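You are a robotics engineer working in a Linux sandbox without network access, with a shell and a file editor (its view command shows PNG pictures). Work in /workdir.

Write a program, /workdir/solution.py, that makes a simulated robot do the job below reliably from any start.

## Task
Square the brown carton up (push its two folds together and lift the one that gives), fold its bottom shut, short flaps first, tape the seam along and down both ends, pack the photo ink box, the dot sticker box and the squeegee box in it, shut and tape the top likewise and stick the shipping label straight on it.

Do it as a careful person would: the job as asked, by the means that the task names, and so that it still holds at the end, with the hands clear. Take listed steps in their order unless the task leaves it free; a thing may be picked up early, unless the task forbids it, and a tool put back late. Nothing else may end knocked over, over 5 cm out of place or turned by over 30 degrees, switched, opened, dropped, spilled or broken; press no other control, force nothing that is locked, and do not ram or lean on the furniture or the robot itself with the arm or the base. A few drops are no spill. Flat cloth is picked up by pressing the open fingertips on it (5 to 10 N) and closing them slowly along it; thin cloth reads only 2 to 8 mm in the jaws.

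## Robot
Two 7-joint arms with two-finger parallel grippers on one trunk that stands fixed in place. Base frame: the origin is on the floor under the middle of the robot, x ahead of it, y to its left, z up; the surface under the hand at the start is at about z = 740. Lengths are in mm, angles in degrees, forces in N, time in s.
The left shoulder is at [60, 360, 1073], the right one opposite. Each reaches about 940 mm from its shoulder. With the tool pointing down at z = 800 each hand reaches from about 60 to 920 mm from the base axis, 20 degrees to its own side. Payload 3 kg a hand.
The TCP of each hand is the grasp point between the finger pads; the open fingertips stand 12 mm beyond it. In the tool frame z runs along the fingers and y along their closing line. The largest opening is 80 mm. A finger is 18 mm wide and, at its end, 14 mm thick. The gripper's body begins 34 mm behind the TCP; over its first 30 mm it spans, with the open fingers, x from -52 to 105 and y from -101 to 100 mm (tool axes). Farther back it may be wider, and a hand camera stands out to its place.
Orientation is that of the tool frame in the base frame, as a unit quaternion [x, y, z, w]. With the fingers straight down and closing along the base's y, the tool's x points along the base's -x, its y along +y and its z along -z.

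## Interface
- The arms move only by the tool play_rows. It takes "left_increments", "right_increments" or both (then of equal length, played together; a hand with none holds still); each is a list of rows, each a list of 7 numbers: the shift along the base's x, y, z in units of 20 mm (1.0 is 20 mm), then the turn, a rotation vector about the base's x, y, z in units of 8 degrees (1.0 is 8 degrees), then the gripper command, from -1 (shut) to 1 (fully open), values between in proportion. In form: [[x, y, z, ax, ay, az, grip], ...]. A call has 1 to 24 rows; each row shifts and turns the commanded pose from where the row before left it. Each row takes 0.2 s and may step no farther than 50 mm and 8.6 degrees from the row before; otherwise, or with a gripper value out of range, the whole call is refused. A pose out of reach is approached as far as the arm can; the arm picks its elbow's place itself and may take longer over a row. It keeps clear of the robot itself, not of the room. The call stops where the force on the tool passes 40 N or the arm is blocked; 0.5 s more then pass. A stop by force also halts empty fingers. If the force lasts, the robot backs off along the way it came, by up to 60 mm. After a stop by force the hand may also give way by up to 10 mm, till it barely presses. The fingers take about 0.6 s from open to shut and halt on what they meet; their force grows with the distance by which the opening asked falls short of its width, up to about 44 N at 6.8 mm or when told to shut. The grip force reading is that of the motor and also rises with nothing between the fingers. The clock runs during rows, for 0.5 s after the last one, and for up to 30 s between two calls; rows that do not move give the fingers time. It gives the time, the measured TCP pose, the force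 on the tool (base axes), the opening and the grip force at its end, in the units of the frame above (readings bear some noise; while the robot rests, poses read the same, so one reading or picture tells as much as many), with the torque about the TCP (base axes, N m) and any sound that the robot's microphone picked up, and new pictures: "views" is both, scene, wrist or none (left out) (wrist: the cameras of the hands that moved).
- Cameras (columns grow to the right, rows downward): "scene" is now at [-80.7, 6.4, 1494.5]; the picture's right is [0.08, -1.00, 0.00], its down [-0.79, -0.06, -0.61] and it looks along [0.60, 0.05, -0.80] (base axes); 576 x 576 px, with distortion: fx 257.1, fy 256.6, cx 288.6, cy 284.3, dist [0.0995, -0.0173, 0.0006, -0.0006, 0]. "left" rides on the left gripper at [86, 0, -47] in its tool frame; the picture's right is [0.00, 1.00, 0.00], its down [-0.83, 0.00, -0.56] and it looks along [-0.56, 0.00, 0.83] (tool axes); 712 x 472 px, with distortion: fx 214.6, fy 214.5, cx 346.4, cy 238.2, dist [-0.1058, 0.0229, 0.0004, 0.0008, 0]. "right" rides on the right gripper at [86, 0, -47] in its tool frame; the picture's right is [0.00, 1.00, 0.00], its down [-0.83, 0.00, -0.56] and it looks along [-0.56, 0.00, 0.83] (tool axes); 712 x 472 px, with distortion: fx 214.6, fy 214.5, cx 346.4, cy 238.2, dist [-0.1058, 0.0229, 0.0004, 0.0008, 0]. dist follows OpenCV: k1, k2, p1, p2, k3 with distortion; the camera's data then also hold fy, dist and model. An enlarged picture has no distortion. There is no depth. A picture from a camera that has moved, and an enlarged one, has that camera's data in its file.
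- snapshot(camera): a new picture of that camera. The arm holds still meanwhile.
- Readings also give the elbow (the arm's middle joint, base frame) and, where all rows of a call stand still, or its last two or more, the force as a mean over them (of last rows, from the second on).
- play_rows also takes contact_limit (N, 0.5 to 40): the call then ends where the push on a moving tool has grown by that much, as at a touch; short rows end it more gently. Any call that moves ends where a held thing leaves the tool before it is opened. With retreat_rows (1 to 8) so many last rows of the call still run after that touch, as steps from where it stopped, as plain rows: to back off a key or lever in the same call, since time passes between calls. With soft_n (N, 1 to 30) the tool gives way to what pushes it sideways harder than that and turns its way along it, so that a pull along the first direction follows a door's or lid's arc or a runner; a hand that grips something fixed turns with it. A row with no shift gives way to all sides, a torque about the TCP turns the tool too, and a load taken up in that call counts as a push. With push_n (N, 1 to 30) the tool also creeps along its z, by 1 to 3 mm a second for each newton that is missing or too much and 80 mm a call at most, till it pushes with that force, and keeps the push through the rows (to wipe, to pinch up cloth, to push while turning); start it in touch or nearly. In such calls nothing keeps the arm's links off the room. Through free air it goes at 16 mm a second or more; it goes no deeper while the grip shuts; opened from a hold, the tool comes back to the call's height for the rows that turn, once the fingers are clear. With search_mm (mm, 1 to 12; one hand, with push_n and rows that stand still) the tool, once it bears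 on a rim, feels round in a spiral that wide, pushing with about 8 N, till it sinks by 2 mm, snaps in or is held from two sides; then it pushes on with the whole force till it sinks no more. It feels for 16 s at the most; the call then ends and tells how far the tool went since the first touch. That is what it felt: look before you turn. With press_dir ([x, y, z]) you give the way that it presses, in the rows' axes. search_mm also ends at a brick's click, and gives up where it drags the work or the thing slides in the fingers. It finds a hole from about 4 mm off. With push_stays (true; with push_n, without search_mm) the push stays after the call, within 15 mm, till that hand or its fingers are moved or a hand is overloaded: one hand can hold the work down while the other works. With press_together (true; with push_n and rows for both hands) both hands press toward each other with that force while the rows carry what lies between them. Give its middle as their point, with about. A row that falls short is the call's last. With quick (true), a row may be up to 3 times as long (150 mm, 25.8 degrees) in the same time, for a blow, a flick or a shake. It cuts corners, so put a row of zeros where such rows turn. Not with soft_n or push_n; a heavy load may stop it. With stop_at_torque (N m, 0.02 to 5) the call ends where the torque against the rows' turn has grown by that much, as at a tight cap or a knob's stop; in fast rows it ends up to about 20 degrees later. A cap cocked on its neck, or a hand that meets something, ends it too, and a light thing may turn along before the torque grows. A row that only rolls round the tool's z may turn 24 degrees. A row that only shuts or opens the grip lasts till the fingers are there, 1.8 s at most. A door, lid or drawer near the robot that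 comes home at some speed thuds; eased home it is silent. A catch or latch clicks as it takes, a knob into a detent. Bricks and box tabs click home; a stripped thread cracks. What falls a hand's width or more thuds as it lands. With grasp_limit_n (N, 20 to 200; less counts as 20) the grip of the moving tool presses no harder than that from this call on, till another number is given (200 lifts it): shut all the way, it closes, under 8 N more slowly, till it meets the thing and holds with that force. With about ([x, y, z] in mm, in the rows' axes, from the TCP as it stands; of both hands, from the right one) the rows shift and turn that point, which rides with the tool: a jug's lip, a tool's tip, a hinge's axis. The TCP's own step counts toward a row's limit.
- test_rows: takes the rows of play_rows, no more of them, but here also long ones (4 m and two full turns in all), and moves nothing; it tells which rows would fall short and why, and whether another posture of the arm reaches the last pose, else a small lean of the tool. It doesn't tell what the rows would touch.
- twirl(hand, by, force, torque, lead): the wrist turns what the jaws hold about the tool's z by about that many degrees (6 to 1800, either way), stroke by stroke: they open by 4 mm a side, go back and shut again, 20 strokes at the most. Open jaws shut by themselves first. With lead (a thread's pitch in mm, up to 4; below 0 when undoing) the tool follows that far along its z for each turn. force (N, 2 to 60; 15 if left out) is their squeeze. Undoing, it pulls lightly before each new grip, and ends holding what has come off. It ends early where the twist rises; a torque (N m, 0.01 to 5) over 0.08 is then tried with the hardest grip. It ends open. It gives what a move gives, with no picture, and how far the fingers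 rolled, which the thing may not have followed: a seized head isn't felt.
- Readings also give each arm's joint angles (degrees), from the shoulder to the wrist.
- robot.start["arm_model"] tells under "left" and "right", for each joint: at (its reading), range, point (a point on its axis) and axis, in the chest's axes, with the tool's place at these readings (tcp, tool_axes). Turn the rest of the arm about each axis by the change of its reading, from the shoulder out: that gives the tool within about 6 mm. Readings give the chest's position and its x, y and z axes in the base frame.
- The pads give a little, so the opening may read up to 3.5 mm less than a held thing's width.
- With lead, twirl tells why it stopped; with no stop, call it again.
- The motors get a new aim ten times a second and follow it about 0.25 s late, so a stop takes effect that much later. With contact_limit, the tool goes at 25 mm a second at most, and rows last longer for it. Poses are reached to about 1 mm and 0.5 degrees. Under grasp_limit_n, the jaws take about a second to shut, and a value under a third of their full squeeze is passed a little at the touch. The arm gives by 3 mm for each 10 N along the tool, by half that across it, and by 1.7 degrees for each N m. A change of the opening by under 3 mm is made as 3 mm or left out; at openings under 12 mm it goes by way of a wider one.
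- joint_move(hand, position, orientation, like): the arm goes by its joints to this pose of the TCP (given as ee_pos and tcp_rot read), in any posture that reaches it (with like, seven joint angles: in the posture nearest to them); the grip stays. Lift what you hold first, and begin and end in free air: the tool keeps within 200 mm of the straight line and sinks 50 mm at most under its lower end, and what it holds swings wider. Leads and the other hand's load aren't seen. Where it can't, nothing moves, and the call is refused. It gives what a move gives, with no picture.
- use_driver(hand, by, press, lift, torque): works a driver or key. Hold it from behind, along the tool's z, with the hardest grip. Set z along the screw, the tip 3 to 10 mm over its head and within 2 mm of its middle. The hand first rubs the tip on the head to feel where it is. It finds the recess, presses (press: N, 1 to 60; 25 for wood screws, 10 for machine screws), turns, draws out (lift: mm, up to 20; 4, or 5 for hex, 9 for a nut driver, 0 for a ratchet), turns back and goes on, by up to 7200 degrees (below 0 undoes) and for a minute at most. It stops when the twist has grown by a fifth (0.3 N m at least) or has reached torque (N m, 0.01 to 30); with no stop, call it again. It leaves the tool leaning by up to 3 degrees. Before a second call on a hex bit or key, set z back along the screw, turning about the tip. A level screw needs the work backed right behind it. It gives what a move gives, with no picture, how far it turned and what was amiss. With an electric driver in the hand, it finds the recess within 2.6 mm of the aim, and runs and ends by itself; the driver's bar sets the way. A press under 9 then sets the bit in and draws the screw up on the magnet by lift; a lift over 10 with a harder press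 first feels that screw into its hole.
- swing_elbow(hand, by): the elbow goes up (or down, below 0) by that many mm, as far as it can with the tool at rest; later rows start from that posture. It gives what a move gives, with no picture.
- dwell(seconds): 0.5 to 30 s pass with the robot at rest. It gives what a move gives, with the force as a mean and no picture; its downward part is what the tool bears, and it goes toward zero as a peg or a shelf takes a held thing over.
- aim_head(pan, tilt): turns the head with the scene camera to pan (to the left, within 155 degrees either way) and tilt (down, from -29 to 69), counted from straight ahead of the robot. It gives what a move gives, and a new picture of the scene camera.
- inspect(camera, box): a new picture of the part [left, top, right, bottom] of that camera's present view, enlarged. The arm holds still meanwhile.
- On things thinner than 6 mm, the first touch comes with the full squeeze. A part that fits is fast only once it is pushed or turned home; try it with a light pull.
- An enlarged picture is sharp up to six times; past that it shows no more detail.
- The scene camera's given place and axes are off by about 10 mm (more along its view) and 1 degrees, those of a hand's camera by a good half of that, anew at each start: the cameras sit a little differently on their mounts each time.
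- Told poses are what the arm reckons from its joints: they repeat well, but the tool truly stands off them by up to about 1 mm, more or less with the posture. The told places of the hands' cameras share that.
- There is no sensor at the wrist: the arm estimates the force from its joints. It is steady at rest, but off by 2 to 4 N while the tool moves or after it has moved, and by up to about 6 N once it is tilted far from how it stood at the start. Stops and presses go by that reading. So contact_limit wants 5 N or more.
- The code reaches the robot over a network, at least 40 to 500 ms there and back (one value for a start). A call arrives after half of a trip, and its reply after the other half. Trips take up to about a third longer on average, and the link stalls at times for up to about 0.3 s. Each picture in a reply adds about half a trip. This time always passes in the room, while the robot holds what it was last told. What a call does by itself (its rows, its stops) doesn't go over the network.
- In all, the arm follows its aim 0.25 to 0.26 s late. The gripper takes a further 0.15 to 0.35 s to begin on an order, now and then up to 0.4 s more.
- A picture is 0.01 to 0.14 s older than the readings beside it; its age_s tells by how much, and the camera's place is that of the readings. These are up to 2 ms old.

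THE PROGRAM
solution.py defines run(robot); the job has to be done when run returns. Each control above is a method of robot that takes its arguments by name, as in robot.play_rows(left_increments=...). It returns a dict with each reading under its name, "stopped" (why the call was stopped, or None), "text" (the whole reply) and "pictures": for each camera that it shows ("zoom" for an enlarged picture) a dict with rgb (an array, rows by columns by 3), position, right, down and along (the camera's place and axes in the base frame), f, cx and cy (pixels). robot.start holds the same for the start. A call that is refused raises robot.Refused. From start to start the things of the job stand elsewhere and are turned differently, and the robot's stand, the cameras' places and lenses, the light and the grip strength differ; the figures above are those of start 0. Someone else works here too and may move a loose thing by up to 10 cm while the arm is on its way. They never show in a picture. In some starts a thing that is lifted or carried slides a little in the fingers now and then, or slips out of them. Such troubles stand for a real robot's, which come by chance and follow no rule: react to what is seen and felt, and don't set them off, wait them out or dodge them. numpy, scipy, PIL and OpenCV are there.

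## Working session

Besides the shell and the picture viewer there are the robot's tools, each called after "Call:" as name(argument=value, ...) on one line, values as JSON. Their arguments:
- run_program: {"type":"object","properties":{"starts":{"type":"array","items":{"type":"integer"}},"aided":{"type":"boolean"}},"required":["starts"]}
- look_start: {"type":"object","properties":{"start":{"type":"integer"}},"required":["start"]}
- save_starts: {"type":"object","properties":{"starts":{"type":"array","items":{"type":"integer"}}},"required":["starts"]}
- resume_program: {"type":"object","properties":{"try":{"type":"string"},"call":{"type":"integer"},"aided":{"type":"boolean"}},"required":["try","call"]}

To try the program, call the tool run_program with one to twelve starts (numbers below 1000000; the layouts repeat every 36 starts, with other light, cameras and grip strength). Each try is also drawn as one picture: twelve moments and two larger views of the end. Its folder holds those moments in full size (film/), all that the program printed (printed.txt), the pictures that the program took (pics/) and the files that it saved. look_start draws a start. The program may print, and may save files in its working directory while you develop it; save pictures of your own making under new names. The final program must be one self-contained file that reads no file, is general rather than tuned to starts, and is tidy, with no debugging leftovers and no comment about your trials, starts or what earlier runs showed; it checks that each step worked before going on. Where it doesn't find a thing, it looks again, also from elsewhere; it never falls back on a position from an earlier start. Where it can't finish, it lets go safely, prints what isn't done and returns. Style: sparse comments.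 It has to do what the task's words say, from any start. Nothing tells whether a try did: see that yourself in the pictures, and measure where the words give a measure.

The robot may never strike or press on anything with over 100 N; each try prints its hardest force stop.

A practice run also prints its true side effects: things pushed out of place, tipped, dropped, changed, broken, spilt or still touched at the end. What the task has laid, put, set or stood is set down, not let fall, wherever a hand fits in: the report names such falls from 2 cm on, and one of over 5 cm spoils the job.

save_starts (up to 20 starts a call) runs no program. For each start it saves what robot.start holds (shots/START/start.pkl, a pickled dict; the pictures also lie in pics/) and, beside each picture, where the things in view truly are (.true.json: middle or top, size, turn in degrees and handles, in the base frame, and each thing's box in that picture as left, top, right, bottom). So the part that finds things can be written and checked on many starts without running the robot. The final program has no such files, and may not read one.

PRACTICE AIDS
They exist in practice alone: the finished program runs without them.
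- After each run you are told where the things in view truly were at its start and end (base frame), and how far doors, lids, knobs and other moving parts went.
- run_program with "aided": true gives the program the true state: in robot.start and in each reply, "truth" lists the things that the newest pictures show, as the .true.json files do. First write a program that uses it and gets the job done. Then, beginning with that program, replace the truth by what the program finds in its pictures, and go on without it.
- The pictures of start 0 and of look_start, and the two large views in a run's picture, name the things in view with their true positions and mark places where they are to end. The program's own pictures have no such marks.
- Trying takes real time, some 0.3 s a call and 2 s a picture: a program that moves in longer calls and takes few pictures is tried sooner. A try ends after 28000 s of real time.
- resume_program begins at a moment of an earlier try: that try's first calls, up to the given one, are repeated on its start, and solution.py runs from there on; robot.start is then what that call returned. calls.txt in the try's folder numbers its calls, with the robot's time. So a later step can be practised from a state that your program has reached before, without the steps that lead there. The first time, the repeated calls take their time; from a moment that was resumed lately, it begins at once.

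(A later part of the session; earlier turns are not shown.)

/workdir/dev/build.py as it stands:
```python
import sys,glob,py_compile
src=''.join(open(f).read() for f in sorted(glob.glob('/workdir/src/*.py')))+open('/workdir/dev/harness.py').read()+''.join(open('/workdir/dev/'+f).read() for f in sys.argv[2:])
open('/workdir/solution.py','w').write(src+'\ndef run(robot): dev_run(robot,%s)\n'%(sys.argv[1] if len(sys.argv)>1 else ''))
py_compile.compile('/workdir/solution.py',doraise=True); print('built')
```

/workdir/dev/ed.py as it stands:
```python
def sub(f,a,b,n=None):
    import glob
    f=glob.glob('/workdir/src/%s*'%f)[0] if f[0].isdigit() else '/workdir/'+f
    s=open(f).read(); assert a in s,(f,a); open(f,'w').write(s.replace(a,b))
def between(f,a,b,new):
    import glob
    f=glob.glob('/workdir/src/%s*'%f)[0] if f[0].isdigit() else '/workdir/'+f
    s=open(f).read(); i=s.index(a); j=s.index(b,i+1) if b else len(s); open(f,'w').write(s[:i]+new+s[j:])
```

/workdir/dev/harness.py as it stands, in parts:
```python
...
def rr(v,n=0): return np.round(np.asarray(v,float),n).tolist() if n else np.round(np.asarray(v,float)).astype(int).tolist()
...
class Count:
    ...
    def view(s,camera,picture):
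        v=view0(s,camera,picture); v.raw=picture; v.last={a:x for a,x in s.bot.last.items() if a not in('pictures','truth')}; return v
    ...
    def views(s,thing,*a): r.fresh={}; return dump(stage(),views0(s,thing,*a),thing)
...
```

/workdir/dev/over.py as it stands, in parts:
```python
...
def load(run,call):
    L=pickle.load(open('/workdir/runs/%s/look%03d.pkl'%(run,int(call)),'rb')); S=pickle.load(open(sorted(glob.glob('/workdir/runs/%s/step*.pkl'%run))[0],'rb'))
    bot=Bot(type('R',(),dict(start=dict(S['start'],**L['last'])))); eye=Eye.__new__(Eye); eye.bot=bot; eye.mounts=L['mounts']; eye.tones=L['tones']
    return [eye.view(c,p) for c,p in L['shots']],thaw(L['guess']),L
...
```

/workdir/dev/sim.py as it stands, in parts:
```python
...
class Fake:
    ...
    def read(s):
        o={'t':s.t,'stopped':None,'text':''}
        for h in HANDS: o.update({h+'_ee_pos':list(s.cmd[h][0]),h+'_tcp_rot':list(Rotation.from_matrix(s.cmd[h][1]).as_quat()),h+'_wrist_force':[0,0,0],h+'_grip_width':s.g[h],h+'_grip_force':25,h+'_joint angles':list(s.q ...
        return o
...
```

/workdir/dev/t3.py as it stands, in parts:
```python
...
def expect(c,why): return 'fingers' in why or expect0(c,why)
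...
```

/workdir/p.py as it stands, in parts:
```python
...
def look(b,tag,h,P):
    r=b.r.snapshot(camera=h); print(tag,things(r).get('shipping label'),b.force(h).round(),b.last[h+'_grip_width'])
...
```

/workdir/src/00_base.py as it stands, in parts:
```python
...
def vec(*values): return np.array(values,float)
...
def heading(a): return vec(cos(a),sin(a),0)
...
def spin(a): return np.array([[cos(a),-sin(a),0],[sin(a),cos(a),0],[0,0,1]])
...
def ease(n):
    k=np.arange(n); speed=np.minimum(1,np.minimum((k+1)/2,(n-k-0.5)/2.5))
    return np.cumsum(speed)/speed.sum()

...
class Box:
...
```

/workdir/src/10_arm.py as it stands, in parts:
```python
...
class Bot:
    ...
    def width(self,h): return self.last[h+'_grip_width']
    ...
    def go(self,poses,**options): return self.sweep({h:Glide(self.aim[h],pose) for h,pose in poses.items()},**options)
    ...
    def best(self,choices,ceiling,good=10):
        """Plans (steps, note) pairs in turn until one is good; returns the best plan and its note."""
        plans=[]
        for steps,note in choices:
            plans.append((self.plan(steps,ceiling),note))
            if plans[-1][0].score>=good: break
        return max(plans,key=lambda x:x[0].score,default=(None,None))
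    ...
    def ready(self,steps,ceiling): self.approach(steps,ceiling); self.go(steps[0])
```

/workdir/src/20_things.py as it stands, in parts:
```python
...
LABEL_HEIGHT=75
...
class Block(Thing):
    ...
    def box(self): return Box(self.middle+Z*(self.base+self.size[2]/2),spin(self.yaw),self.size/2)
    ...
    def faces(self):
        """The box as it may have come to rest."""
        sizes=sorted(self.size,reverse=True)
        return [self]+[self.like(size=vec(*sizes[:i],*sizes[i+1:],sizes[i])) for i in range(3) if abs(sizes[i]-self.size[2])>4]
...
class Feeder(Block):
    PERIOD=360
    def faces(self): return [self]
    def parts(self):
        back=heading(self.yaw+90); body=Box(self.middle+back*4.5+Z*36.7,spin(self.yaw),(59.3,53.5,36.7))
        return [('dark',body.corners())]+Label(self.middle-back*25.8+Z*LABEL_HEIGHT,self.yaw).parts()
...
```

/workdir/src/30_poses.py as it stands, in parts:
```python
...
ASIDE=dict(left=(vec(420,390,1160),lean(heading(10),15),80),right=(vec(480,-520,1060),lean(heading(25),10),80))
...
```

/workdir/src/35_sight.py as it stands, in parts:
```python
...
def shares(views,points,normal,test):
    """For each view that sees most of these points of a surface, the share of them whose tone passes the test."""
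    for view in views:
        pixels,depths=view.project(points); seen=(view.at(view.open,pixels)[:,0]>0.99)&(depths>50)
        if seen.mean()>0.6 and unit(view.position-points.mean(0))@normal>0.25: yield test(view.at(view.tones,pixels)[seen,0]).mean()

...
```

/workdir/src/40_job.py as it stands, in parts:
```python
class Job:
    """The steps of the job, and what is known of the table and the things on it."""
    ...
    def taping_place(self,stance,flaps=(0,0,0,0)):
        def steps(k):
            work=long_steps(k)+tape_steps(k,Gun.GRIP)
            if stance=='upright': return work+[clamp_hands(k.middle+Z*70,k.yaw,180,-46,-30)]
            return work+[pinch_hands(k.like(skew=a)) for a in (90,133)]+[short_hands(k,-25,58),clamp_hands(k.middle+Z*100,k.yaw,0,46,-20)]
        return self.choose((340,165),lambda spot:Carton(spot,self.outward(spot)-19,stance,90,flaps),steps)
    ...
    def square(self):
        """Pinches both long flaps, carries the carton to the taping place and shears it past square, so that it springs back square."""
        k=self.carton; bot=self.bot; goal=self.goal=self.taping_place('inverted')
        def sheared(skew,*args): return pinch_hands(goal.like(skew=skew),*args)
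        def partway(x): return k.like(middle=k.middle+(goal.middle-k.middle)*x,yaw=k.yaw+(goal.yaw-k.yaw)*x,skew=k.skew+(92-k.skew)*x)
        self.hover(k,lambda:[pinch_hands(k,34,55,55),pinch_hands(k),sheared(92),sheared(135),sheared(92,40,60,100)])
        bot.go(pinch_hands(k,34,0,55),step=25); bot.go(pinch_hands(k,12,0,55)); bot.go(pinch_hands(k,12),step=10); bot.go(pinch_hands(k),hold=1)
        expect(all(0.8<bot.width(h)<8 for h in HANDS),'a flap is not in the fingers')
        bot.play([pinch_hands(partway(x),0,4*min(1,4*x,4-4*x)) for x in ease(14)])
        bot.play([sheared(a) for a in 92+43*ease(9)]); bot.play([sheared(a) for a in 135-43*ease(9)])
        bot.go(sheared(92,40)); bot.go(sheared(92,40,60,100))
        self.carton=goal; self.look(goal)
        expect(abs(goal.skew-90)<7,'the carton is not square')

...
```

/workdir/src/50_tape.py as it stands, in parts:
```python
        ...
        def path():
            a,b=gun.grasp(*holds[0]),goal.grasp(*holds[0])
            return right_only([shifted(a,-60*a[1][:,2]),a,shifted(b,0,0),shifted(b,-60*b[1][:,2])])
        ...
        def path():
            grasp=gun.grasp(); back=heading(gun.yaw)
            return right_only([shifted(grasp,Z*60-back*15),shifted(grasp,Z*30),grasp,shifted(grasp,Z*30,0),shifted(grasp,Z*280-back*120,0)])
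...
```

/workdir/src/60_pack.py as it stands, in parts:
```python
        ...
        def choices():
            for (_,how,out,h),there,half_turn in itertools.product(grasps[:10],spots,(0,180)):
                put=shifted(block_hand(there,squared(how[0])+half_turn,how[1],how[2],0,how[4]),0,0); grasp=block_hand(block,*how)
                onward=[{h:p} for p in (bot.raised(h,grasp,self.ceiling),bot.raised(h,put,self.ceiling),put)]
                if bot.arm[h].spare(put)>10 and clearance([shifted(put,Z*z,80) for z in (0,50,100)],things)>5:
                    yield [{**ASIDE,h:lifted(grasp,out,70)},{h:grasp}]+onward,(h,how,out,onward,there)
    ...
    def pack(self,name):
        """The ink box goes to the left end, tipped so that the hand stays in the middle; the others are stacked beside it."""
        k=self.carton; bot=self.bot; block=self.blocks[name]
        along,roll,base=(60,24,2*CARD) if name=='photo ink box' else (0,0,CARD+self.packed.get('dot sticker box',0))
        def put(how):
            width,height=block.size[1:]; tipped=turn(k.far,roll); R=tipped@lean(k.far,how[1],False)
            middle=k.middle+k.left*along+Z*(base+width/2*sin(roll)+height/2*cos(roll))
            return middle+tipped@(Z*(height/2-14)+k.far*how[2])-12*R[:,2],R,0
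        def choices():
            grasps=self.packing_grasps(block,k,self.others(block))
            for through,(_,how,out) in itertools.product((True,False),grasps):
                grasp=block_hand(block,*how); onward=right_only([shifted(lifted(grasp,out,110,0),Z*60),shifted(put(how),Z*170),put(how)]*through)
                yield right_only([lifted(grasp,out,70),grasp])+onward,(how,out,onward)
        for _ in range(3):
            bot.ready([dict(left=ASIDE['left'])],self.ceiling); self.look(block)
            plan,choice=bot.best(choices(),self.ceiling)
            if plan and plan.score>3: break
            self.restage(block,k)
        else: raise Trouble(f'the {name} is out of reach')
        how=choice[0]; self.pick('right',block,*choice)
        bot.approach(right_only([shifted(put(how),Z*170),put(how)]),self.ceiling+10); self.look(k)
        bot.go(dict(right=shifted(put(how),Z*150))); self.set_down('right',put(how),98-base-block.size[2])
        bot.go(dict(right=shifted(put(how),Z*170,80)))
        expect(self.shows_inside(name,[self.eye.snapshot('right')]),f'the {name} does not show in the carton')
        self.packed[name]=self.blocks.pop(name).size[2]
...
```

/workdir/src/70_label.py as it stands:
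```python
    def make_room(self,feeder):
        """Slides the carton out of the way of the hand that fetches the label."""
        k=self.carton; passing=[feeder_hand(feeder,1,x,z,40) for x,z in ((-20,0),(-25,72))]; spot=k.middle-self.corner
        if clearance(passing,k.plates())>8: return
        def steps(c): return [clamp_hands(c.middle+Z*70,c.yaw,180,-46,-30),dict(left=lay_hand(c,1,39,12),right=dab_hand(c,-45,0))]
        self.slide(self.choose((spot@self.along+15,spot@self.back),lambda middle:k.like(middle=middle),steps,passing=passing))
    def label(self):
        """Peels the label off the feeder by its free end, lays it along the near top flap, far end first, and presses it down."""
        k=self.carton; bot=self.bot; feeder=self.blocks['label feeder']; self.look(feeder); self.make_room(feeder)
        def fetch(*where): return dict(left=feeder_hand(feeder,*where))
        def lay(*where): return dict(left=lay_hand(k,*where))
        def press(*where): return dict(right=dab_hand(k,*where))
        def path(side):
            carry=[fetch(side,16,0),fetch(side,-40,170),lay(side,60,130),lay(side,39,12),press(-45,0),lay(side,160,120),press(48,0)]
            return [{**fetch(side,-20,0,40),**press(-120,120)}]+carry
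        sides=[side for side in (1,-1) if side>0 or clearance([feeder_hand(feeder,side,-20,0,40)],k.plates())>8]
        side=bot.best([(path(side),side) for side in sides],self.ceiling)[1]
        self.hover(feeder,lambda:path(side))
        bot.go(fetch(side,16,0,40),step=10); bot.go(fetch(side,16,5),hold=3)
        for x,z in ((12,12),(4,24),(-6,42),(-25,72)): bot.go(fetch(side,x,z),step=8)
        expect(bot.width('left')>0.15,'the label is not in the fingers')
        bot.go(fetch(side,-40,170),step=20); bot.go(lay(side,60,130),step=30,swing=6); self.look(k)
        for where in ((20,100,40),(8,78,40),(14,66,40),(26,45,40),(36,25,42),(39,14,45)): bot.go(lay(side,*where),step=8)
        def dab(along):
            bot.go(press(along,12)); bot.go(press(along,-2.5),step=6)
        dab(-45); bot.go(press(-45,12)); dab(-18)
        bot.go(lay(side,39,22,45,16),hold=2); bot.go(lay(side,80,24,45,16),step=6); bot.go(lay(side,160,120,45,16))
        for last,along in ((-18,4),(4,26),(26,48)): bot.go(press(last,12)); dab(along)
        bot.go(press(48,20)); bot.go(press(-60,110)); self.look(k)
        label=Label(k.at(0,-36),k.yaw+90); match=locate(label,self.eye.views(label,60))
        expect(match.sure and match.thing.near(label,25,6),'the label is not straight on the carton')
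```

```bash
cd /workdir && export OMP_NUM_THREADS=1 OPENBLAS_NUM_THREADS=1 && python3 - <<'EOF'
import sys; sys.path.insert(0,'dev')
from ed import *
sub('20','''    def faces(self): return [self]
''','''    def faces(self): return [self]
    def boxes(self): return [self.box(),Box(self.middle-heading(self.yaw+90)*70+Z*(LABEL_HEIGHT-8),spin(self.yaw),(39,14,9))]
''')
sub('60','''        for _ in range(3):
            bot.ready([dict(left=ASIDE['left'])],self.ceiling); self.look(block)
            plan,choice=bot.best(choices(),self.ceiling)
            if plan and plan.score>3: break''','''        for moves in range(3):
            bot.ready([dict(left=ASIDE['left'])],self.ceiling); self.look(block)
            plan,choice=bot.best(choices(),self.ceiling)
            if plan and plan.score>3 and (moves or self.troubles<3): break''')
sub('70','''    def label(self):''','''    def bare_shares(self,feeder,views):
        """How much of the label's place on the feeder shows dark, by view."""
        points=[feeder.middle+spin(feeder.yaw)@vec(x,y,LABEL_HEIGHT) for x in range(-30,31,10) for y in range(-35,26,10)]
        return shares(views,np.array(points),Z,lambda tone:tone[:,2]<-0.5)
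    def label(self):''')
sub('70','''self.look(feeder); self.make_room(feeder)
''','''self.look(feeder)
        expect(min(self.bare_shares(feeder,self.views),default=0)<0.8,'there is no label on the feeder'); self.make_room(feeder)
''')
sub('70','''        expect(bot.width('left')>0.15,'the label is not in the fingers')
        bot.go(fetch(side,-40,170),step=20); bot.go''','''        bot.go(fetch(side,-40,170),step=20)
        expect(bot.width('left')>0.15 or max(self.bare_shares(feeder,self.eye.views(feeder)),default=1)>0.6,'the label has stayed on the feeder')
        bot.go''')
EOF
ls dev; sed -n 1,25p dev/over.py | cut -c1-220
```

```text
bik.py
build.py
cam.py
col.py
corners.json
ed.py
fake.py
harness.py
kin.py
layouts.json
lg.py
lib0.py
log.sh
looks.py
mk.sh
mont.py
off.py
over.py
plan.py
see.py
show.py
sim.py
t1.py
t2.py
t3.py
t4.py
tc.json
x_gun.py
x_lim.py
x_open.py
x_pry.py
z.sh
# over.py run:call ... -> pics/m.png with the fitted outline; LIB=1 for functions
import sys,pickle,glob
exec(compile(''.join(open(f).read() for f in sorted(glob.glob('/workdir/src/*.py')))+open('/workdir/dev/harness.py').read(),'all','exec'))
def load(run,call):
    L=pickle.load(open('/workdir/runs/%s/look%03d.pkl'%(run,int(call)),'rb')); S=pickle.load(open(sorted(glob.glob('/workdir/runs/%s/step*.pkl'%run))[0],'rb'))
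    bot=Bot(type('R',(),dict(start=dict(S['start'],**L['last'])))); eye=Eye.__new__(Eye); eye.bot=bot; eye.mounts=L['mounts']; eye.tones=L['tones']
    return [eye.view(c,p) for c,p in L['shots']],thaw(L['guess']),L
def draw(view,things,text=''):
    im=np.clip(view.rgb[...,::-1]*(0.6+0.4*view.open[...,None]),0,255).astype(np.uint8).copy()
    for thing in things:
        parts=thing.parts(); rows=view.edges(parts,3); px=view.project(between(np.vstack([c for _,c in parts]),rows))[0]
        for p,r in zip(px,rows): cv2.circle(im,p.astype(int).tolist(),2,(0,255,0) if r[6]>0 and abs(r[5])<2.5 else (0,0,255) if r[8] else (0,255,255),-1)
    im=cv2.resize(im,(int(im.shape[1]*472/im.shape[0]),472)); cv2.putText(im,text,(4,16),0,0.5,(0,0,255),1); return im
def sheet(tiles):
    rows=[[]]
    for t in tiles:
        if sum(x.shape[1] for x in rows[-1])+t.shape[1]>1950: rows.append([])
        rows[-1].append(t)
    W=max(sum(x.shape[1] for x in r) for r in rows)
    cv2.imwrite('/workdir/pics/m.png',np.vstack([np.pad(np.hstack(r),((0,0),(0,W-sum(x.shape[1] for x in r)),(0,0))) for r in rows]))
if 'LIB' not in globals():
    tiles=[]
    for a in sys.argv[1:]:
        run,call=a.split(':'); V,g,L=load(run,call); m=locate(g,V); print(a,L['tag'],m.agree,m.belied,m.sure,rr(m.unsure,1),say(m.thing) if isinstance(g,Carton) else '',versus(L['truth'],m.thing))
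        tiles+=[draw(v,[m.thing],a[4:]+' '+L['tag']) for v in V]
```

```bash
cd /workdir && export OMP_NUM_THREADS=1 OPENBLAS_NUM_THREADS=1 && cat > dev/t4.py <<'EOF'
LIB=1; exec(open('/workdir/dev/over.py').read())
for run in sorted(glob.glob('/workdir/runs/079_*')):
    run=run.split('/')[-1]; o=[]; feeder=None
    for f in sorted(glob.glob('/workdir/runs/%s/look*.pkl'%run))[-22:]:
        L=pickle.load(open(f,'rb'))
        if L['tag']!='label': continue
        V,g,L=load(run,f[-7:-4])
        if isinstance(g,Feeder): feeder=g
        o.append('%s%s%s'%(f[-7:-4],type(g).__name__[0],rr(list(Job.bare_shares(None,feeder,V)),1)))
    print(run,*o)
EOF
python3 dev/t4.py; grep -B14 "^19[5-9] play.*lay_strip:1042" runs/079_start111/dev.txt | grep plan
```

```text
079_start111 552F[] 557F[0.0, 0.0] 561F[0.0] 572C[1.0] 600C[1.0] 603L[1.0]
079_start112
079_start148 474F[0.0] 478F[0.0, 0.0] 482F[0.0] 501F[1.0, 0.9, 1.0] 506F[0.6, 1.0] 510F[1.0] 528F[1.0, 0.7, 1.0] 532F[0.8, 1.0] 536F[1.0] 554F[1.0, 0.6, 1.0] 558F[0.8, 1.0] 562F[1.0] 580F[1.0, 0.6, 1.0] 585F[0.7, 1.0] 589F[1.0]
079_start149 462F[0.0] 467F[0.1, 0.0, 0.0] 471F[0.0] 482C[1.0] 510C[1.0] 513L[1.0]
079_start150 470F[0.0] 474F[0.0, 0.0] 478F[0.0] 489C[1.0] 517C[1.0] 520L[1.0]
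079_start153 513F[0.0, 0.0] 517F[0.0, 0.0] 521F[0.0] 532C[1.0] 560C[1.0] 563L[1.0]
079_start158 493F[0.0] 498F[0.0, 0.0] 502F[0.0] 513C[1.0] 541C[1.0] 544L[1.0]
079_start161 434F[0.0] 439F[0.0, 0.0] 443F[0.0] 454C[1.0] 482C[1.0] 485L[1.0]
079_start164
079_start168 474F[0.0] 492F[0.1, 0.0, 0.0] 496F[0.0] 507C[1.0] 535C[1.0] 538L[1.0]
   plan 19 ('left', 'right') l:-20 r:j19
```

```bash
cd /workdir && export OMP_NUM_THREADS=1 OPENBLAS_NUM_THREADS=1 && sed -i 's/self.views),default=0)<0.8,/self.views),default=0)<0.45,/; s/default=1)>0.6,/default=1)>0.45,/' src/70_label.py && grep -n -A7 "^def pinch_hands" src/30_poses.py; grep -h -A9 "square:" runs/079_start149/dev.txt | grep -E "square:|look" | tail -7 | sed 's/ q\[[^]]*\]//g; s/, /,/g; s/ play / /' | cut -c1-200; grep -h -B1 "^== square" runs/079_*/dev.txt | grep look | cut -c1-150
```

```text
24:def pinch_hands(k,opening=0,z=0,out=75):
25-    """Each hand on one long flap of the upturned carton."""
26-    wall=75*(k.far*sin(k.skew)-k.left*cos(k.skew))+1.75*k.far
27-    return both(lambda h:(k.middle-SIDE[h]*(wall-k.left*out)+Z*(240+z),lean(-k.left*SIDE[h],28),opening))
28-
29-def short_hands(k,x,z):
30-    """The back of a finger x inside each short flap's crease."""
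31-    def hand(h):
117 t184 square:962 l[462,-176,981] e[-2.1,1.3,1.2] F[-1,2,2] M[0.07,0.0,0.19] w3.2 r[661,-254,981] e[-0.1,0.3,0.7] F[3,0,2] M[0.25,-0.2,0.27] w3.2  
118 t186 square:963 l[502,-216,981] e[-1.9,0.4,1.2] F[0,0,1] M[0.07,0.15,0.19] w3.2 r[622,-216,980] e[-0.1,0.0,0.5] F[2,0,1] M[-0.04,-0.38,-0.06] w3.2  
119 t189 square:963 l[462,-177,981] e[-2.0,0.8,0.9] F[0,0,0] M[0.39,-0.2,0.22] w3.2 r[660,-254,981] e[-0.8,0.5,0.8] F[0,1,-2] M[-0.15,-0.35,0.2] w3.2  
120 t190 square:964 l[462,-177,981] e[-2.0,0.8,0.8] F[0,0,0] M[0.38,-0.2,0.19] w40.3 r[660,-254,981] e[-0.8,0.4,0.8] F[0,1,-2] M[-0.16,-0.33,0.16] w40.3  
121 t191 square:964 l[454,-154,1040] e[-1.2,0.8,0.3] F[0,2,-1] M[-0.09,-0.11,0.13] w40.3 r[670,-277,1040] e[-0.1,0.4,0.1] F[1,-1,-2] M[0.13,-0.07,0.2] w40.3  
   look 124 inv [561.4,-215.3] yaw-67.4 sk88 [-2,-2,0,0] moved [-1,1] 1 | 282/0 sure err[-0.2,-0.0] -0.4 sk0 fl[-1,-1,0,0] tilt90
   look 129 inv [562.0,-215.7] yaw-66.9 sk88 [-2,-2,-1,0] moved [1,0] 0 | 386/0 sure err[0.3,0.4] 0.1 sk0 fl[-1,0,0,0] tilt90
   look 137 inv [599.3, -46.7] yaw-55.7 sk89 [-2, -1, 0, -1] moved [1, -1] 0 | 275/0 sure err[0.3, 0.1] -0.7 sk0 fl[-1, 1, 0, -1] tilt90
   look 99 inv [596.4, -182.5] yaw-64.6 sk89 [-3, -2, 0, 0] moved [0, 0] 0 | 309/0 sure err[0.2, -0.8] -0.6 sk1 fl[-1, -1, -1, -1] tilt90
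   look 139 inv [596.7, -182.8] yaw-63.5 sk88 [-2, -2, 1, 0] moved [1, -1] 1 | 304/0 sure err[-0.1, -0.8] 0.5 sk0 fl[-1, 0, 1, 0] tilt90
   look 124 inv [561.4, -215.3] yaw-67.4 sk88 [-2, -2, 0, 0] moved [-1, 1] 1 | 282/0 sure err[-0.2, -0.0] -0.4 sk0 fl[-1, -1, 0, 0] tilt90
   look 124 inv [657.4, -104.5] yaw-55.9 sk87 [-1, -2, 0, -1] moved [1, -1] 1 | 300/0 sure err[0.2, 0.3] 0.1 sk-0 fl[0, 0, 0, -1] tilt90
   look 147 inv [658.6, -151.8] yaw-60.2 sk88 [-2, -2, -1, 0] moved [2, -3] -1 | 233/0 sure err[-0.8, 0.0] -1.2 sk1 fl[-1, 0, -1, 0] tilt90
   look 140 inv [631.8, -148.1] yaw-60.3 sk89 [-2, -2, -1, 0] moved [-1, 0] 0 | 318/0 sure err[-0.4, 0.0] -0.3 sk0 fl[-1, 0, 0, 0] tilt90
   look 103 inv [553.5, -154.1] yaw-65.5 sk86 [-2, -2, 0, -1] moved [-2, 5] 0 | 280/1 sure err[1.0, 0.6] -0.5 sk-0 fl[0, 0, 0, -1] tilt90
   look 108 inv [602.5, -204.5] yaw-64.2 sk87 [-3, -3, 1, -1] moved [0, 1] 1 | 225/3 sure err[-1.8, 0.9] -0.2 sk-1 fl[-1, -1, 1, -1] tilt90
   look 123 inv [644.8, -164.3] yaw-61.1 sk88 [-3, -1, 0, 0] moved [2, -3] 0 | 268/1 sure err[0.2, -0.3] -1.1 sk0 fl[-2, 0, 0, 0] tilt90
```

```bash
cd /workdir && export OMP_NUM_THREADS=1 OPENBLAS_NUM_THREADS=1 && python3 - <<'EOF'
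import sys; sys.path.insert(0,'dev')
from ed import *
sub('40','sheared(135)','sheared(138)'); sub('40','92+43*ease(9)','92+46*ease(9)'); sub('40','135-43*ease(9)','138-46*ease(9)'); sub('40','for a in (90,133)]','for a in (90,136)]')
EOF
python3 dev/sim.py 0,9 4 | cut -c1-300; python3 dev/build.py
```

```text
0 [205, -23]
9 [346, -23] tidy[(re:squ 15 (rake[71, -55] (re:dot 20 20 (re:pho 20 20 m15 g80 e0 llab8 j2]
built
```

Call:
run_program(starts=[180,181,182,188,198,199,201,202,203,205,206,207], aided=true)

```text
start 180: the program ran to its end; ended at 1029 s after 535 calls; force stops 0; side effects: none; picture: runs/080_start180/film.png
truly, at the start (base frame, mm): brown carton middle [562.0, -103.0, 742.0], turned -45.0 degrees; photo ink box middle [336.0, -36.0, 761.0], turned -60.0 degrees; brown carton inside top [531.0, -134.0, 818.0], turned -45.0 degrees; dot sticker box middle [486.0, 30.0, 759.0], turned 152.0 degrees; squeegee box middle [645.0, 74.0, 752.0], turned -53.0 degrees; shipping label middle [548.0, 152.0, 815.0], turned -45.0 degrees; label feeder middle [566.0, 170.0, 777.0], turned -45.0 degrees; brown carton back bottom flap middle [605.0, -271.0, 751.0], turned to 0.0 degrees (shut 90.0, open 0.0); brown carton back wall middle [668.0, -209.0, 751.0], turned to 178.0 degrees (shut 90.0, open 0.0); light switch rocker middle [872.0, 307.0, 1193.0], turned to 7.0 degrees (shut -7.0, open 7.0); brown carton front bottom flap middle [499.0, -165.0, 742.0], turned to 0.0 degrees (shut 90.0, open 0.0); brown carton left bottom flap middle [481.0, -141.0, 748.0], turned to 0.0 degrees (shut 90.0, open 0.0); carton leaflet middle [915.0, 102.0, 873.0], turned -45.0 degrees; brown carton left wall middle [541.0, -81.0,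 748.0], turned to 2.0 degrees (shut 90.0, open 0.0); brown carton left top flap middle [601.0, -21.0, 748.0], turned to 0.0 degrees (shut 90.0, open 0.0); brown carton back top flap middle [731.0, -146.0, 751.0], turned to 0.0 degrees (shut 90.0, open 0.0)
truly, at the end (base frame, mm): brown carton middle [631.0, -109.0, 792.0], turned -64.0 degrees; shipping label middle [530.0, -163.0, 845.0], turned -154.0 degrees; door lever middle [609.0, 625.0, 1021.0], turned to -0.0 degrees (shut 0.0, open 40.0); brown carton right top flap middle [592.0, -208.0, 839.0], turned to 89.9 degrees (shut 90.0, open 0.0); brown carton right wall middle [610.0, -242.0, 792.0], turned to 87.4 degrees (shut 90.0, open 0.0); brown carton back top flap middle [530.0, -166.0, 843.0], turned to 90.2 degrees (shut 90.0, open 0.0); brown carton back wall middle [496.0, -182.0, 792.0], turned to 92.6 degrees (shut 90.0, open 0.0)
truly, parts that move: brown carton back bottom flap turns from 90 (shut) to 0 (open) degrees: 0 at the start, -1.9 to 90.3 on the way, 90 at the end; brown carton back wall turns from 90 (shut) to 0 (open) degrees: 178 at the start, 45 to 178 on the way, 92.6 at the end; light switch rocker turns from -7 (shut) to 7 (open) degrees: 7 at the start, 7 to 7 on the way, 7 at the end; brown carton front bottom flap turns from 90 (shut) to 0 (open) degrees: 0 at the start, -4.1 to 90.3 on the way, 90 at the end; brown carton left bottom flap turns from 90 (shut) to 0 (open) degrees: 0 at the start, -2.5 to 122.7 on the way, 89.7 at the end; brown carton left wall turns from 90 (shut) to 0 (open) degrees: 2 at the start, 2 to 135 on the way, 87.4 at the end; brown carton left top flap turns from 90 (shut) to 0 (open) degrees: 0 at the start, -123.5 to 126.6 on the way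, 89.9 at the end; brown carton back top flap turns from 90 (shut) to 0 (open) degrees: 0 at the start, -118.2 to 90.3 on the way, 90.2 at the end
[302 pack] Trying to pack the squeegee box: the squeegee box is not in the fingers
The carton is packed, taped and labelled.
t 1024.9 real 2034

start 181: the program ran to its end; ended at 777 s after 490 calls; force stops 0; side effects: none; picture: runs/080_start181/film.png
truly, at the start (base frame, mm): brown carton middle [562.0, -244.0, 742.0], turned -45.0 degrees; photo ink box middle [346.0, -192.0, 761.0], turned -134.0 degrees; brown carton inside top [531.0, -275.0, 818.0], turned -45.0 degrees; dot sticker box middle [436.0, -50.0, 759.0], turned -100.0 degrees; squeegee box middle [716.0, -85.0, 752.0], turned 94.0 degrees; shipping label middle [548.0, 11.0, 815.0], turned -45.0 degrees; label feeder middle [566.0, 29.0, 777.0], turned -45.0 degrees; brown carton left top flap middle [601.0, -163.0, 748.0], turned to 0.0 degrees (shut 90.0, open 0.0); brown carton front top flap middle [625.0, -181.0, 742.0], turned to 0.0 degrees (shut 90.0, open 0.0); brown carton left wall middle [541.0, -223.0, 748.0], turned to 2.0 degrees (shut 90.0, open 0.0); brown carton left bottom flap middle [481.0, -283.0, 748.0], turned to 0.0 degrees (shut 90.0, open 0.0); brown carton front bottom flap middle [499.0, -307.0, 742.0], turned to 0.0 degrees (shut 90.0, open 0.0); brown carton back bottom flap middle [605.0, -413.0, 751.0], turned to 0.0 degrees (shut 90.0, open 0.0); brown carton back top flap middle [731.0, -287.0, 751.0], turned to 0.0 degrees (shut 90.0, open 0.0); carton leaflet middle [915.0, -40.0, 873.0], turned -45.0 degrees; brown carton back wall middle [668.0, -350.0, 751.0], turned to 178.0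 degrees (shut 90.0, open 0.0)
truly, at the end (base frame, mm): brown carton middle [615.0, -216.0, 792.0], turned -67.0 degrees; shipping label middle [514.0, -268.0, 845.0], turned -156.0 degrees; door lever middle [609.0, 483.0, 1021.0], turned to -0.0 degrees (shut 0.0, open 40.0); brown carton right top flap middle [571.0, -313.0, 839.0], turned to 89.9 degrees (shut 90.0, open 0.0); brown carton back top flap middle [511.0, -268.0, 843.0], turned to 90.2 degrees (shut 90.0, open 0.0); brown carton right wall middle [588.0, -348.0, 792.0], turned to 87.4 degrees (shut 90.0, open 0.0); door middle [404.0, 687.0, 999.0], turned to 0.0 degrees (shut 0.0, open 100.0); brown carton back wall middle [476.0, -283.0, 792.0], turned to 92.6 degrees (shut 90.0, open 0.0); brown carton front top flap middle [580.0, -231.0, 843.0], turned to 90.2 degrees (shut 90.0, open 0.0); brown carton left top flap middle [520.0, -186.0, 839.0], turned to 89.9 degrees (shut 90.0, open 0.0)
truly, parts that move: brown carton left top flap turns from 90 (shut) to 0 (open) degrees: 0 at the start, -121.2 to 126.7 on the way, 89.9 at the end; brown carton front top flap turns from 90 (shut) to 0 (open) degrees: 0 at the start, -121.6 to 90.3 on the way, 90.2 at the end; brown carton left wall turns from 90 (shut) to 0 (open) degrees: 2 at the start, 2 to 135 on the way, 87.4 at the end; brown carton left bottom flap turns from 90 (shut) to 0 (open) degrees: 0 at the start, -3.2 to 124 on the way, 89.7 at the end; brown carton front bottom flap turns from 90 (shut) to 0 (open) degrees: 0 at the start, -3.4 to 90.3 on the way, 90 at the end; brown carton back bottom flap turns from 90 (shut) to 0 (open) degrees: 0 at the start, -1.8 to 90.3 on the way, 90 at the end; brown carton back top flap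 turns from 90 (shut) to 0 (open) degrees: 0 at the start, -116.6 to 90.3 on the way, 90.2 at the end; brown carton back wall turns from 90 (shut) to 0 (open) degrees: 178 at the start, 45 to 178 on the way, 92.6 at the end
The carton is packed, taped and labelled.
t 774.0 real 1849

start 182: the program ran to its end; ended at 759 s after 416 calls; force stops 0; side effects: none; picture: runs/080_start182/film.png
truly, at the start (base frame, mm): brown carton middle [534.0, -262.0, 742.0], turned -37.0 degrees; photo ink box middle [348.0, -157.0, 761.0], turned -78.0 degrees; brown carton inside top [507.0, -297.0, 818.0], turned -37.0 degrees; dot sticker box middle [427.0, -90.0, 759.0], turned -114.0 degrees; squeegee box middle [703.0, -93.0, 752.0], turned -72.0 degrees; shipping label middle [554.0, -11.0, 815.0], turned -26.0 degrees; label feeder middle [565.0, 12.0, 777.0], turned -26.0 degrees; brown carton back bottom flap middle [601.0, -422.0, 751.0], turned to 0.0 degrees (shut 90.0, open 0.0); brown carton front bottom flap middle [481.0, -333.0, 742.0], turned to 0.0 degrees (shut 90.0, open 0.0); brown carton left bottom flap middle [459.0, -312.0, 748.0], turned to 0.0 degrees (shut 90.0, open 0.0); brown carton back wall middle [654.0, -351.0, 751.0], turned to 178.0 degrees (shut 90.0, open 0.0); brown carton left top flap middle [560.0, -176.0, 748.0], turned to 0.0 degrees (shut 90.0, open 0.0); brown carton left wall middle [510.0, -244.0, 748.0], turned to 2.0 degrees (shut 90.0, open 0.0); brown carton front top flap middle [587.0, -190.0, 742.0], turned to 0.0 degrees (shut 90.0, open 0.0); brown carton back top flap middle [707.0, -280.0, 751.0], turned to 0.0 degrees (shut 90.0, open 0.0); red tape gun middle [874.0, -480.0, 769.0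], turned 50.0 degrees
truly, at the end (base frame, mm): brown carton middle [593.0, -239.0, 792.0], turned -75.0 degrees; photo ink box middle [500.0, -190.0, 768.0], turned 14.0 degrees; dot sticker box middle [520.0, -262.0, 763.0], turned -164.0 degrees; squeegee box middle [520.0, -263.0, 794.0], turned -165.0 degrees; shipping label middle [554.0, -11.0, 815.0], turned -26.0 degrees; door lever middle [609.0, 483.0, 1021.0], turned to -0.0 degrees (shut 0.0, open 40.0); brown carton right top flap middle [537.0, -332.0, 855.0], turned to 65.6 degrees (shut 90.0, open 0.0); brown carton back top flap middle [415.0, -294.0, 863.0], turned to -59.1 degrees (shut 90.0, open 0.0); brown carton right wall middle [548.0, -365.0, 792.0], turned to 87.5 degrees (shut 90.0, open 0.0); door middle [404.0, 687.0, 999.0], turned to 0.0 degrees (shut 0.0, open 100.0); brown carton back wall middle [446.0, -285.0, 792.0], turned to 92.5 degrees (shut 90.0, open 0.0); brown carton right bottom flap middle [536.0, -329.0, 745.0], turned to 89.7 degrees (shut 90.0, open 0.0); brown carton front top flap middle [626.0, -230.0, 860.0], turned to -63.4 degrees (shut 90.0, open 0.0); brown carton left top flap middle [502.0, -192.0, 856.0], turned to 64.1 degrees (shut 90.0, open 0.0); brown carton front bottom flap middle [556.0, -249.0, 742.0], turned to 90.0 degrees (shut 90.0, open 0.0); brown carton left wall middle [491.0, -159.0, 792.0], turned to 87.5 degrees (shut 90.0, open 0.0)
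truly, parts that move: brown carton back bottom flap turns from 90 (shut) to 0 (open) degrees: 0 at the start, -1.9 to 90.3 on the way, 90 at the end; brown carton front bottom flap turns from 90 (shut) to 0 (open) degrees: 0 at the start, -3 to 90.3 on the way, 90 at the end; brown carton left bottom flap turns from 90 (shut) to 0 (open) degrees: 0 at the start, -3.2 to 123 on the way, 89.7 at the end; brown carton back wall turns from 90 (shut) to 0 (open) degrees: 178 at the start, 45 to 178 on the way, 92.5 at the end; brown carton left top flap turns from 90 (shut) to 0 (open) degrees: 0 at the start, -119.8 to 123.7 on the way, 64.1 at the end; brown carton left wall turns from 90 (shut) to 0 (open) degrees: 2 at the start, 2 to 135 on the way, 87.5 at the end; brown carton front top flap turns from 90 (shut) to 0 (open) degrees: 0 at the start, -122.6 to 2.6 on the way, -63.4 at the end; brown carton back top flap turns from 90 (shut) to 0 (open) degrees: 0 at the start, -115.1 to 3.1 on the way, -59.1 at the end
[302 pack] Trying to pack the squeegee box: stopped in row 3 (right hand): the held thing left the tool; the commanded pose is now the measured one
[374 fold_long] Trying to shut and tape the top: no posture fits the move
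[383 fold_long] Trying to shut and tape the top: no posture fits the move
[392 fold_long] Trying to shut and tape the top: no posture fits the move
[401 fold_long] Trying to shut and tape the top: no posture fits the move
[410 fold_long] Trying to shut and tape the top: no posture fits the move
Not done: shut and tape the top; stick the label on; put the tape gun back
t 755.1 real 1815

start 188: the program ran to its end; ended at 978 s after 588 calls; force stops 0; side effects: none; picture: runs/080_start188/film.png
truly, at the start (base frame, mm): brown carton middle [580.0, -214.0, 742.0], turned -42.0 degrees; photo ink box middle [360.0, -126.0, 761.0], turned -172.0 degrees; brown carton inside top [550.0, -247.0, 818.0], turned -42.0 degrees; dot sticker box middle [400.0, -9.0, 759.0], turned 21.0 degrees; squeegee box middle [706.0, -51.0, 752.0], turned 166.0 degrees; shipping label middle [535.0, 61.0, 815.0], turned -38.0 degrees; label feeder middle [551.0, 81.0, 777.0], turned -38.0 degrees; brown carton left bottom flap middle [501.0, -257.0, 748.0], turned to 0.0 degrees (shut 90.0, open 0.0); brown carton front bottom flap middle [521.0, -280.0, 742.0], turned to 0.0 degrees (shut 90.0, open 0.0); brown carton left wall middle [557.0, -194.0, 748.0], turned to 2.0 degrees (shut 90.0, open 0.0); brown carton back bottom flap middle [633.0, -380.0, 751.0], turned to 0.0 degrees (shut 90.0, open 0.0); brown carton left top flap middle [614.0, -130.0, 748.0], turned to 0.0 degrees (shut 90.0, open 0.0); brown carton front top flap middle [639.0, -147.0, 742.0], turned to 0.0 degrees (shut 90.0, open 0.0); brown carton back wall middle [692.0, -313.0, 751.0], turned to 178.0 degrees (shut 90.0, open 0.0); brown carton back top flap middle [751.0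, -247.0, 751.0], turned to 0.0 degrees (shut 90.0, open 0.0)
truly, at the end (base frame, mm): brown carton middle [639.0, -182.0, 792.0], turned -67.0 degrees; shipping label middle [539.0, -231.0, 845.0], turned -157.0 degrees; door lever middle [609.0, 554.0, 1021.0], turned to -0.0 degrees (shut 0.0, open 40.0); brown carton right top flap middle [594.0, -278.0, 839.0], turned to 89.9 degrees (shut 90.0, open 0.0); brown carton right wall middle [610.0, -313.0, 792.0], turned to 87.4 degrees (shut 90.0, open 0.0); brown carton back top flap middle [534.0, -232.0, 843.0], turned to 90.2 degrees (shut 90.0, open 0.0); brown carton back wall middle [499.0, -247.0, 792.0], turned to 92.6 degrees (shut 90.0, open 0.0); door middle [404.0, 758.0, 999.0], turned to 0.0 degrees (shut 0.0, open 100.0); brown carton front top flap middle [603.0, -197.0, 843.0], turned to 90.2 degrees (shut 90.0, open 0.0); brown carton left top flap middle [544.0, -150.0, 839.0], turned to 89.9 degrees (shut 90.0, open 0.0)
truly, parts that move: brown carton left bottom flap turns from 90 (shut) to 0 (open) degrees: 0 at the start, -1.6 to 120.1 on the way, 89.7 at the end; brown carton front bottom flap turns from 90 (shut) to 0 (open) degrees: 0 at the start, -2.8 to 90.3 on the way, 90 at the end; brown carton left wall turns from 90 (shut) to 0 (open) degrees: 2 at the start, 2 to 135 on the way, 87.4 at the end; brown carton back bottom flap turns from 90 (shut) to 0 (open) degrees: 0 at the start, -1.9 to 90.3 on the way, 90 at the end; brown carton left top flap turns from 90 (shut) to 0 (open) degrees: 0 at the start, -128.9 to 130.1 on the way, 89.9 at the end; brown carton front top flap turns from 90 (shut) to 0 (open) degrees: 0 at the start, -120.6 to 90.3 on the way, 90.2 at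 the end; brown carton back wall turns from 90 (shut) to 0 (open) degrees: 178 at the start, 45 to 178 on the way, 92.6 at the end; brown carton back top flap turns from 90 (shut) to 0 (open) degrees: 0 at the start, -114.3 to 90.3 on the way, 90.2 at the end
[279 pack] Trying to pack the dot sticker box: stopped in row 5 (right hand): the held thing left the tool; the commanded pose is now the measured one
[391 fold_short] Trying to shut and tape the top: a short flap still stands
[410 fold_short] Trying to shut and tape the top: a short flap still stands
The carton is packed, taped and labelled.
t 974.6 real 2076

start 198: the program ran to its end; ended at 866 s after 483 calls; force stops 0; side effects: none; picture: runs/080_start198/film.png
truly, at the start (base frame, mm): brown carton middle [605.0, -71.0, 742.0], turned -62.0 degrees; photo ink box middle [395.0, 13.0, 761.0], turned 122.0 degrees; brown carton inside top [566.0, -92.0, 818.0], turned -62.0 degrees; dot sticker box middle [477.0, 98.0, 759.0], turned -124.0 degrees; squeegee box middle [806.0, -17.0, 752.0], turned -115.0 degrees; shipping label middle [610.0, 221.0, 815.0], turned -40.0 degrees; brown carton back bottom flap middle [597.0, -245.0, 751.0], turned to 0.0 degrees (shut 90.0, open 0.0); label feeder middle [627.0, 241.0, 777.0], turned -40.0 degrees; brown carton back wall middle [675.0, -204.0, 751.0], turned to 178.0 degrees (shut 90.0, open 0.0); brown carton front bottom flap middle [527.0, -113.0, 742.0], turned to 0.0 degrees (shut 90.0, open 0.0); brown carton left bottom flap middle [516.0, -84.0, 748.0], turned to 0.0 degrees (shut 90.0, open 0.0); brown carton left wall middle [591.0, -45.0, 748.0], turned to 2.0 degrees (shut 90.0, open 0.0); brown carton back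 top flap middle [754.0, -162.0, 751.0], turned to 0.0 degrees (shut 90.0, open 0.0); brown carton front top flap middle [684.0, -30.0, 742.0], turned to 0.0 degrees (shut 90.0, open 0.0); brown carton left top flap middle [666.0, -5.0, 748.0], turned to 0.0 degrees (shut 90.0, open 0.0); door lever middle [644.0, 660.0, 1021.0], turned to -0.0 degrees (shut 0.0, open 40.0)
truly, at the end (base frame, mm): brown carton middle [668.0, -71.0, 792.0], turned -61.0 degrees; shipping label middle [574.0, -131.0, 845.0], turned -150.0 degrees; door lever middle [644.0, 660.0, 1021.0], turned to -0.0 degrees (shut 0.0, open 40.0); brown carton right top flap middle [634.0, -172.0, 839.0], turned to 90.0 degrees (shut 90.0, open 0.0); brown carton right wall middle [654.0, -205.0, 792.0], turned to 87.4 degrees (shut 90.0, open 0.0)
truly, parts that move: brown carton back bottom flap turns from 90 (shut) to 0 (open) degrees: 0 at the start, -1.8 to 90.3 on the way, 90 at the end; brown carton back wall turns from 90 (shut) to 0 (open) degrees: 178 at the start, 45 to 178 on the way, 92.6 at the end; brown carton front bottom flap turns from 90 (shut) to 0 (open) degrees: 0 at the start, -2.8 to 90.3 on the way, 90 at the end; brown carton left bottom flap turns from 90 (shut) to 0 (open) degrees: 0 at the start, -3.7 to 125.3 on the way, 89.7 at the end; brown carton left wall turns from 90 (shut) to 0 (open) degrees: 2 at the start, 2 to 135 on the way, 87.4 at the end; brown carton back top flap turns from 90 (shut) to 0 (open) degrees: 0 at the start, -117.9 to 90.3 on the way, 90.3 at the end; brown carton front top flap turns from 90 (shut) to 0 (open) degrees: 0 at the start, -123.6 to 90.3 on the way, 90.2 at the end; brown carton left top flap turns from 90 (shut) to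 0 (open) degrees: 0 at the start, -122.1 to 126.7 on the way, 90 at the end
The carton is packed, taped and labelled.
t 861.9 real 1891

start 199: the program ran to its end; ended at 944 s after 513 calls; force stops 0; side effects: none; picture: runs/080_start199/film.png
truly, at the start (base frame, mm): brown carton middle [596.0, -118.0, 742.0], turned -35.0 degrees; photo ink box middle [474.0, 72.0, 761.0], turned 33.0 degrees; brown carton inside top [571.0, -155.0, 818.0], turned -35.0 degrees; dot sticker box middle [357.0, 20.0, 759.0], turned 110.0 degrees; squeegee box middle [751.0, 55.0, 752.0], turned 123.0 degrees; shipping label middle [553.0, 146.0, 815.0], turned -46.0 degrees; label feeder middle [572.0, 164.0, 777.0], turned -46.0 degrees; brown carton left bottom flap middle [523.0, -171.0, 748.0], turned to 0.0 degrees (shut 90.0, open 0.0); brown carton front bottom flap middle [546.0, -191.0, 742.0], turned to 0.0 degrees (shut 90.0, open 0.0); brown carton back bottom flap middle [669.0, -276.0, 751.0], turned to 0.0 degrees (shut 90.0, open 0.0); brown carton left wall middle [572.0, -101.0, 748.0], turned to 2.0 degrees (shut 90.0, open 0.0); brown carton back wall middle [720.0, -203.0, 751.0], turned to 178.0 degrees (shut 90.0, open 0.0); brown carton left top flap middle [620.0, -31.0, 748.0], turned to 0.0 degrees (shut 90.0, open 0.0); brown carton front top flap middle [647.0, -45.0, 742.0], turned to 0.0 degrees (shut 90.0, open 0.0); carton leaflet middle [893.0, 172.0, 873.0], turned -46.0 degrees; brown carton back top flap middle [770.0, -130.0, 751.0], turned to 0.0 degrees (shut 90.0, open 0.0)
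truly, at the end (base frame, mm): brown carton middle [657.0, -61.0, 792.0], turned -50.0 degrees; shipping label middle [572.0, -134.0, 845.0], turned -140.0 degrees; door lever middle [644.0, 660.0, 1021.0], turned to -0.0 degrees (shut 0.0, open 40.0); brown carton right top flap middle [642.0, -166.0, 839.0], turned to 89.9 degrees (shut 90.0, open 0.0); brown carton back top flap middle [572.0, -139.0, 843.0], turned to 90.2 degrees (shut 90.0, open 0.0); brown carton back wall middle [543.0, -164.0, 792.0], turned to 92.6 degrees (shut 90.0, open 0.0)
truly, parts that move: brown carton left bottom flap turns from 90 (shut) to 0 (open) degrees: 0 at the start, -3 to 122.3 on the way, 89.7 at the end; brown carton front bottom flap turns from 90 (shut) to 0 (open) degrees: 0 at the start, -3.2 to 90.3 on the way, 90 at the end; brown carton back bottom flap turns from 90 (shut) to 0 (open) degrees: 0 at the start, -1.8 to 90.3 on the way, 90 at the end; brown carton left wall turns from 90 (shut) to 0 (open) degrees: 2 at the start, 2 to 135 on the way, 87.4 at the end; brown carton back wall turns from 90 (shut) to 0 (open) degrees: 178 at the start, 45 to 178 on the way, 92.6 at the end; brown carton left top flap turns from 90 (shut) to 0 (open) degrees: 0 at the start, -122.2 to 126.5 on the way, 89.9 at the end; brown carton front top flap turns from 90 (shut) to 0 (open) degrees: 0 at the start, -119.5 to 90.3 on the way, 90.2 at the end; brown carton back top flap turns from 90 (shut) to 0 (open) degrees: 0 at the start, -117.3 to 90.3 on the way, 90.2 at the end
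The carton is packed, taped and labelled.
t 939.7 real 1951

start 201: the program ran to its end; ended at 952 s after 592 calls; force stops 0; side effects: none; picture: runs/080_start201/film.png
truly, at the start (base frame, mm): brown carton middle [612.0, -200.0, 742.0], turned -19.0 degrees; photo ink box middle [406.0, -89.0, 761.0], turned -36.0 degrees; brown carton inside top [597.0, -242.0, 818.0], turned -19.0 degrees; dot sticker box middle [471.0, -14.0, 759.0], turned -93.0 degrees; squeegee box middle [762.0, 15.0, 752.0], turned -37.0 degrees; shipping label middle [567.0, 53.0, 815.0], turned -53.0 degrees; brown carton left bottom flap middle [556.0, -270.0, 748.0], turned to 0.0 degrees (shut 90.0, open 0.0); label feeder middle [587.0, 69.0, 777.0], turned -53.0 degrees; brown carton front bottom flap middle [583.0, -284.0, 742.0], turned to 0.0 degrees (shut 90.0, open 0.0); brown carton left wall middle [584.0, -190.0, 748.0], turned to 2.0 degrees (shut 90.0, open 0.0); brown carton left top flap middle [612.0, -110.0, 748.0], turned to 0.0 degrees (shut 90.0, open 0.0); brown carton front top flap middle [642.0, -116.0, 742.0], turned to 0.0 degrees (shut 90.0, open 0.0); brown carton back bottom flap middle [724.0, -334.0, 751.0], turned to 0.0 degrees (shut 90.0, open 0.0); brown carton back wall middle [754.0, -250.0, 751.0], turned to 178.0 degrees (shut 90.0, open 0.0); brown carton back top flap middle [783.0, -166.0, 751.0], turned to 0.0 degrees (shut 90.0, open 0.0)
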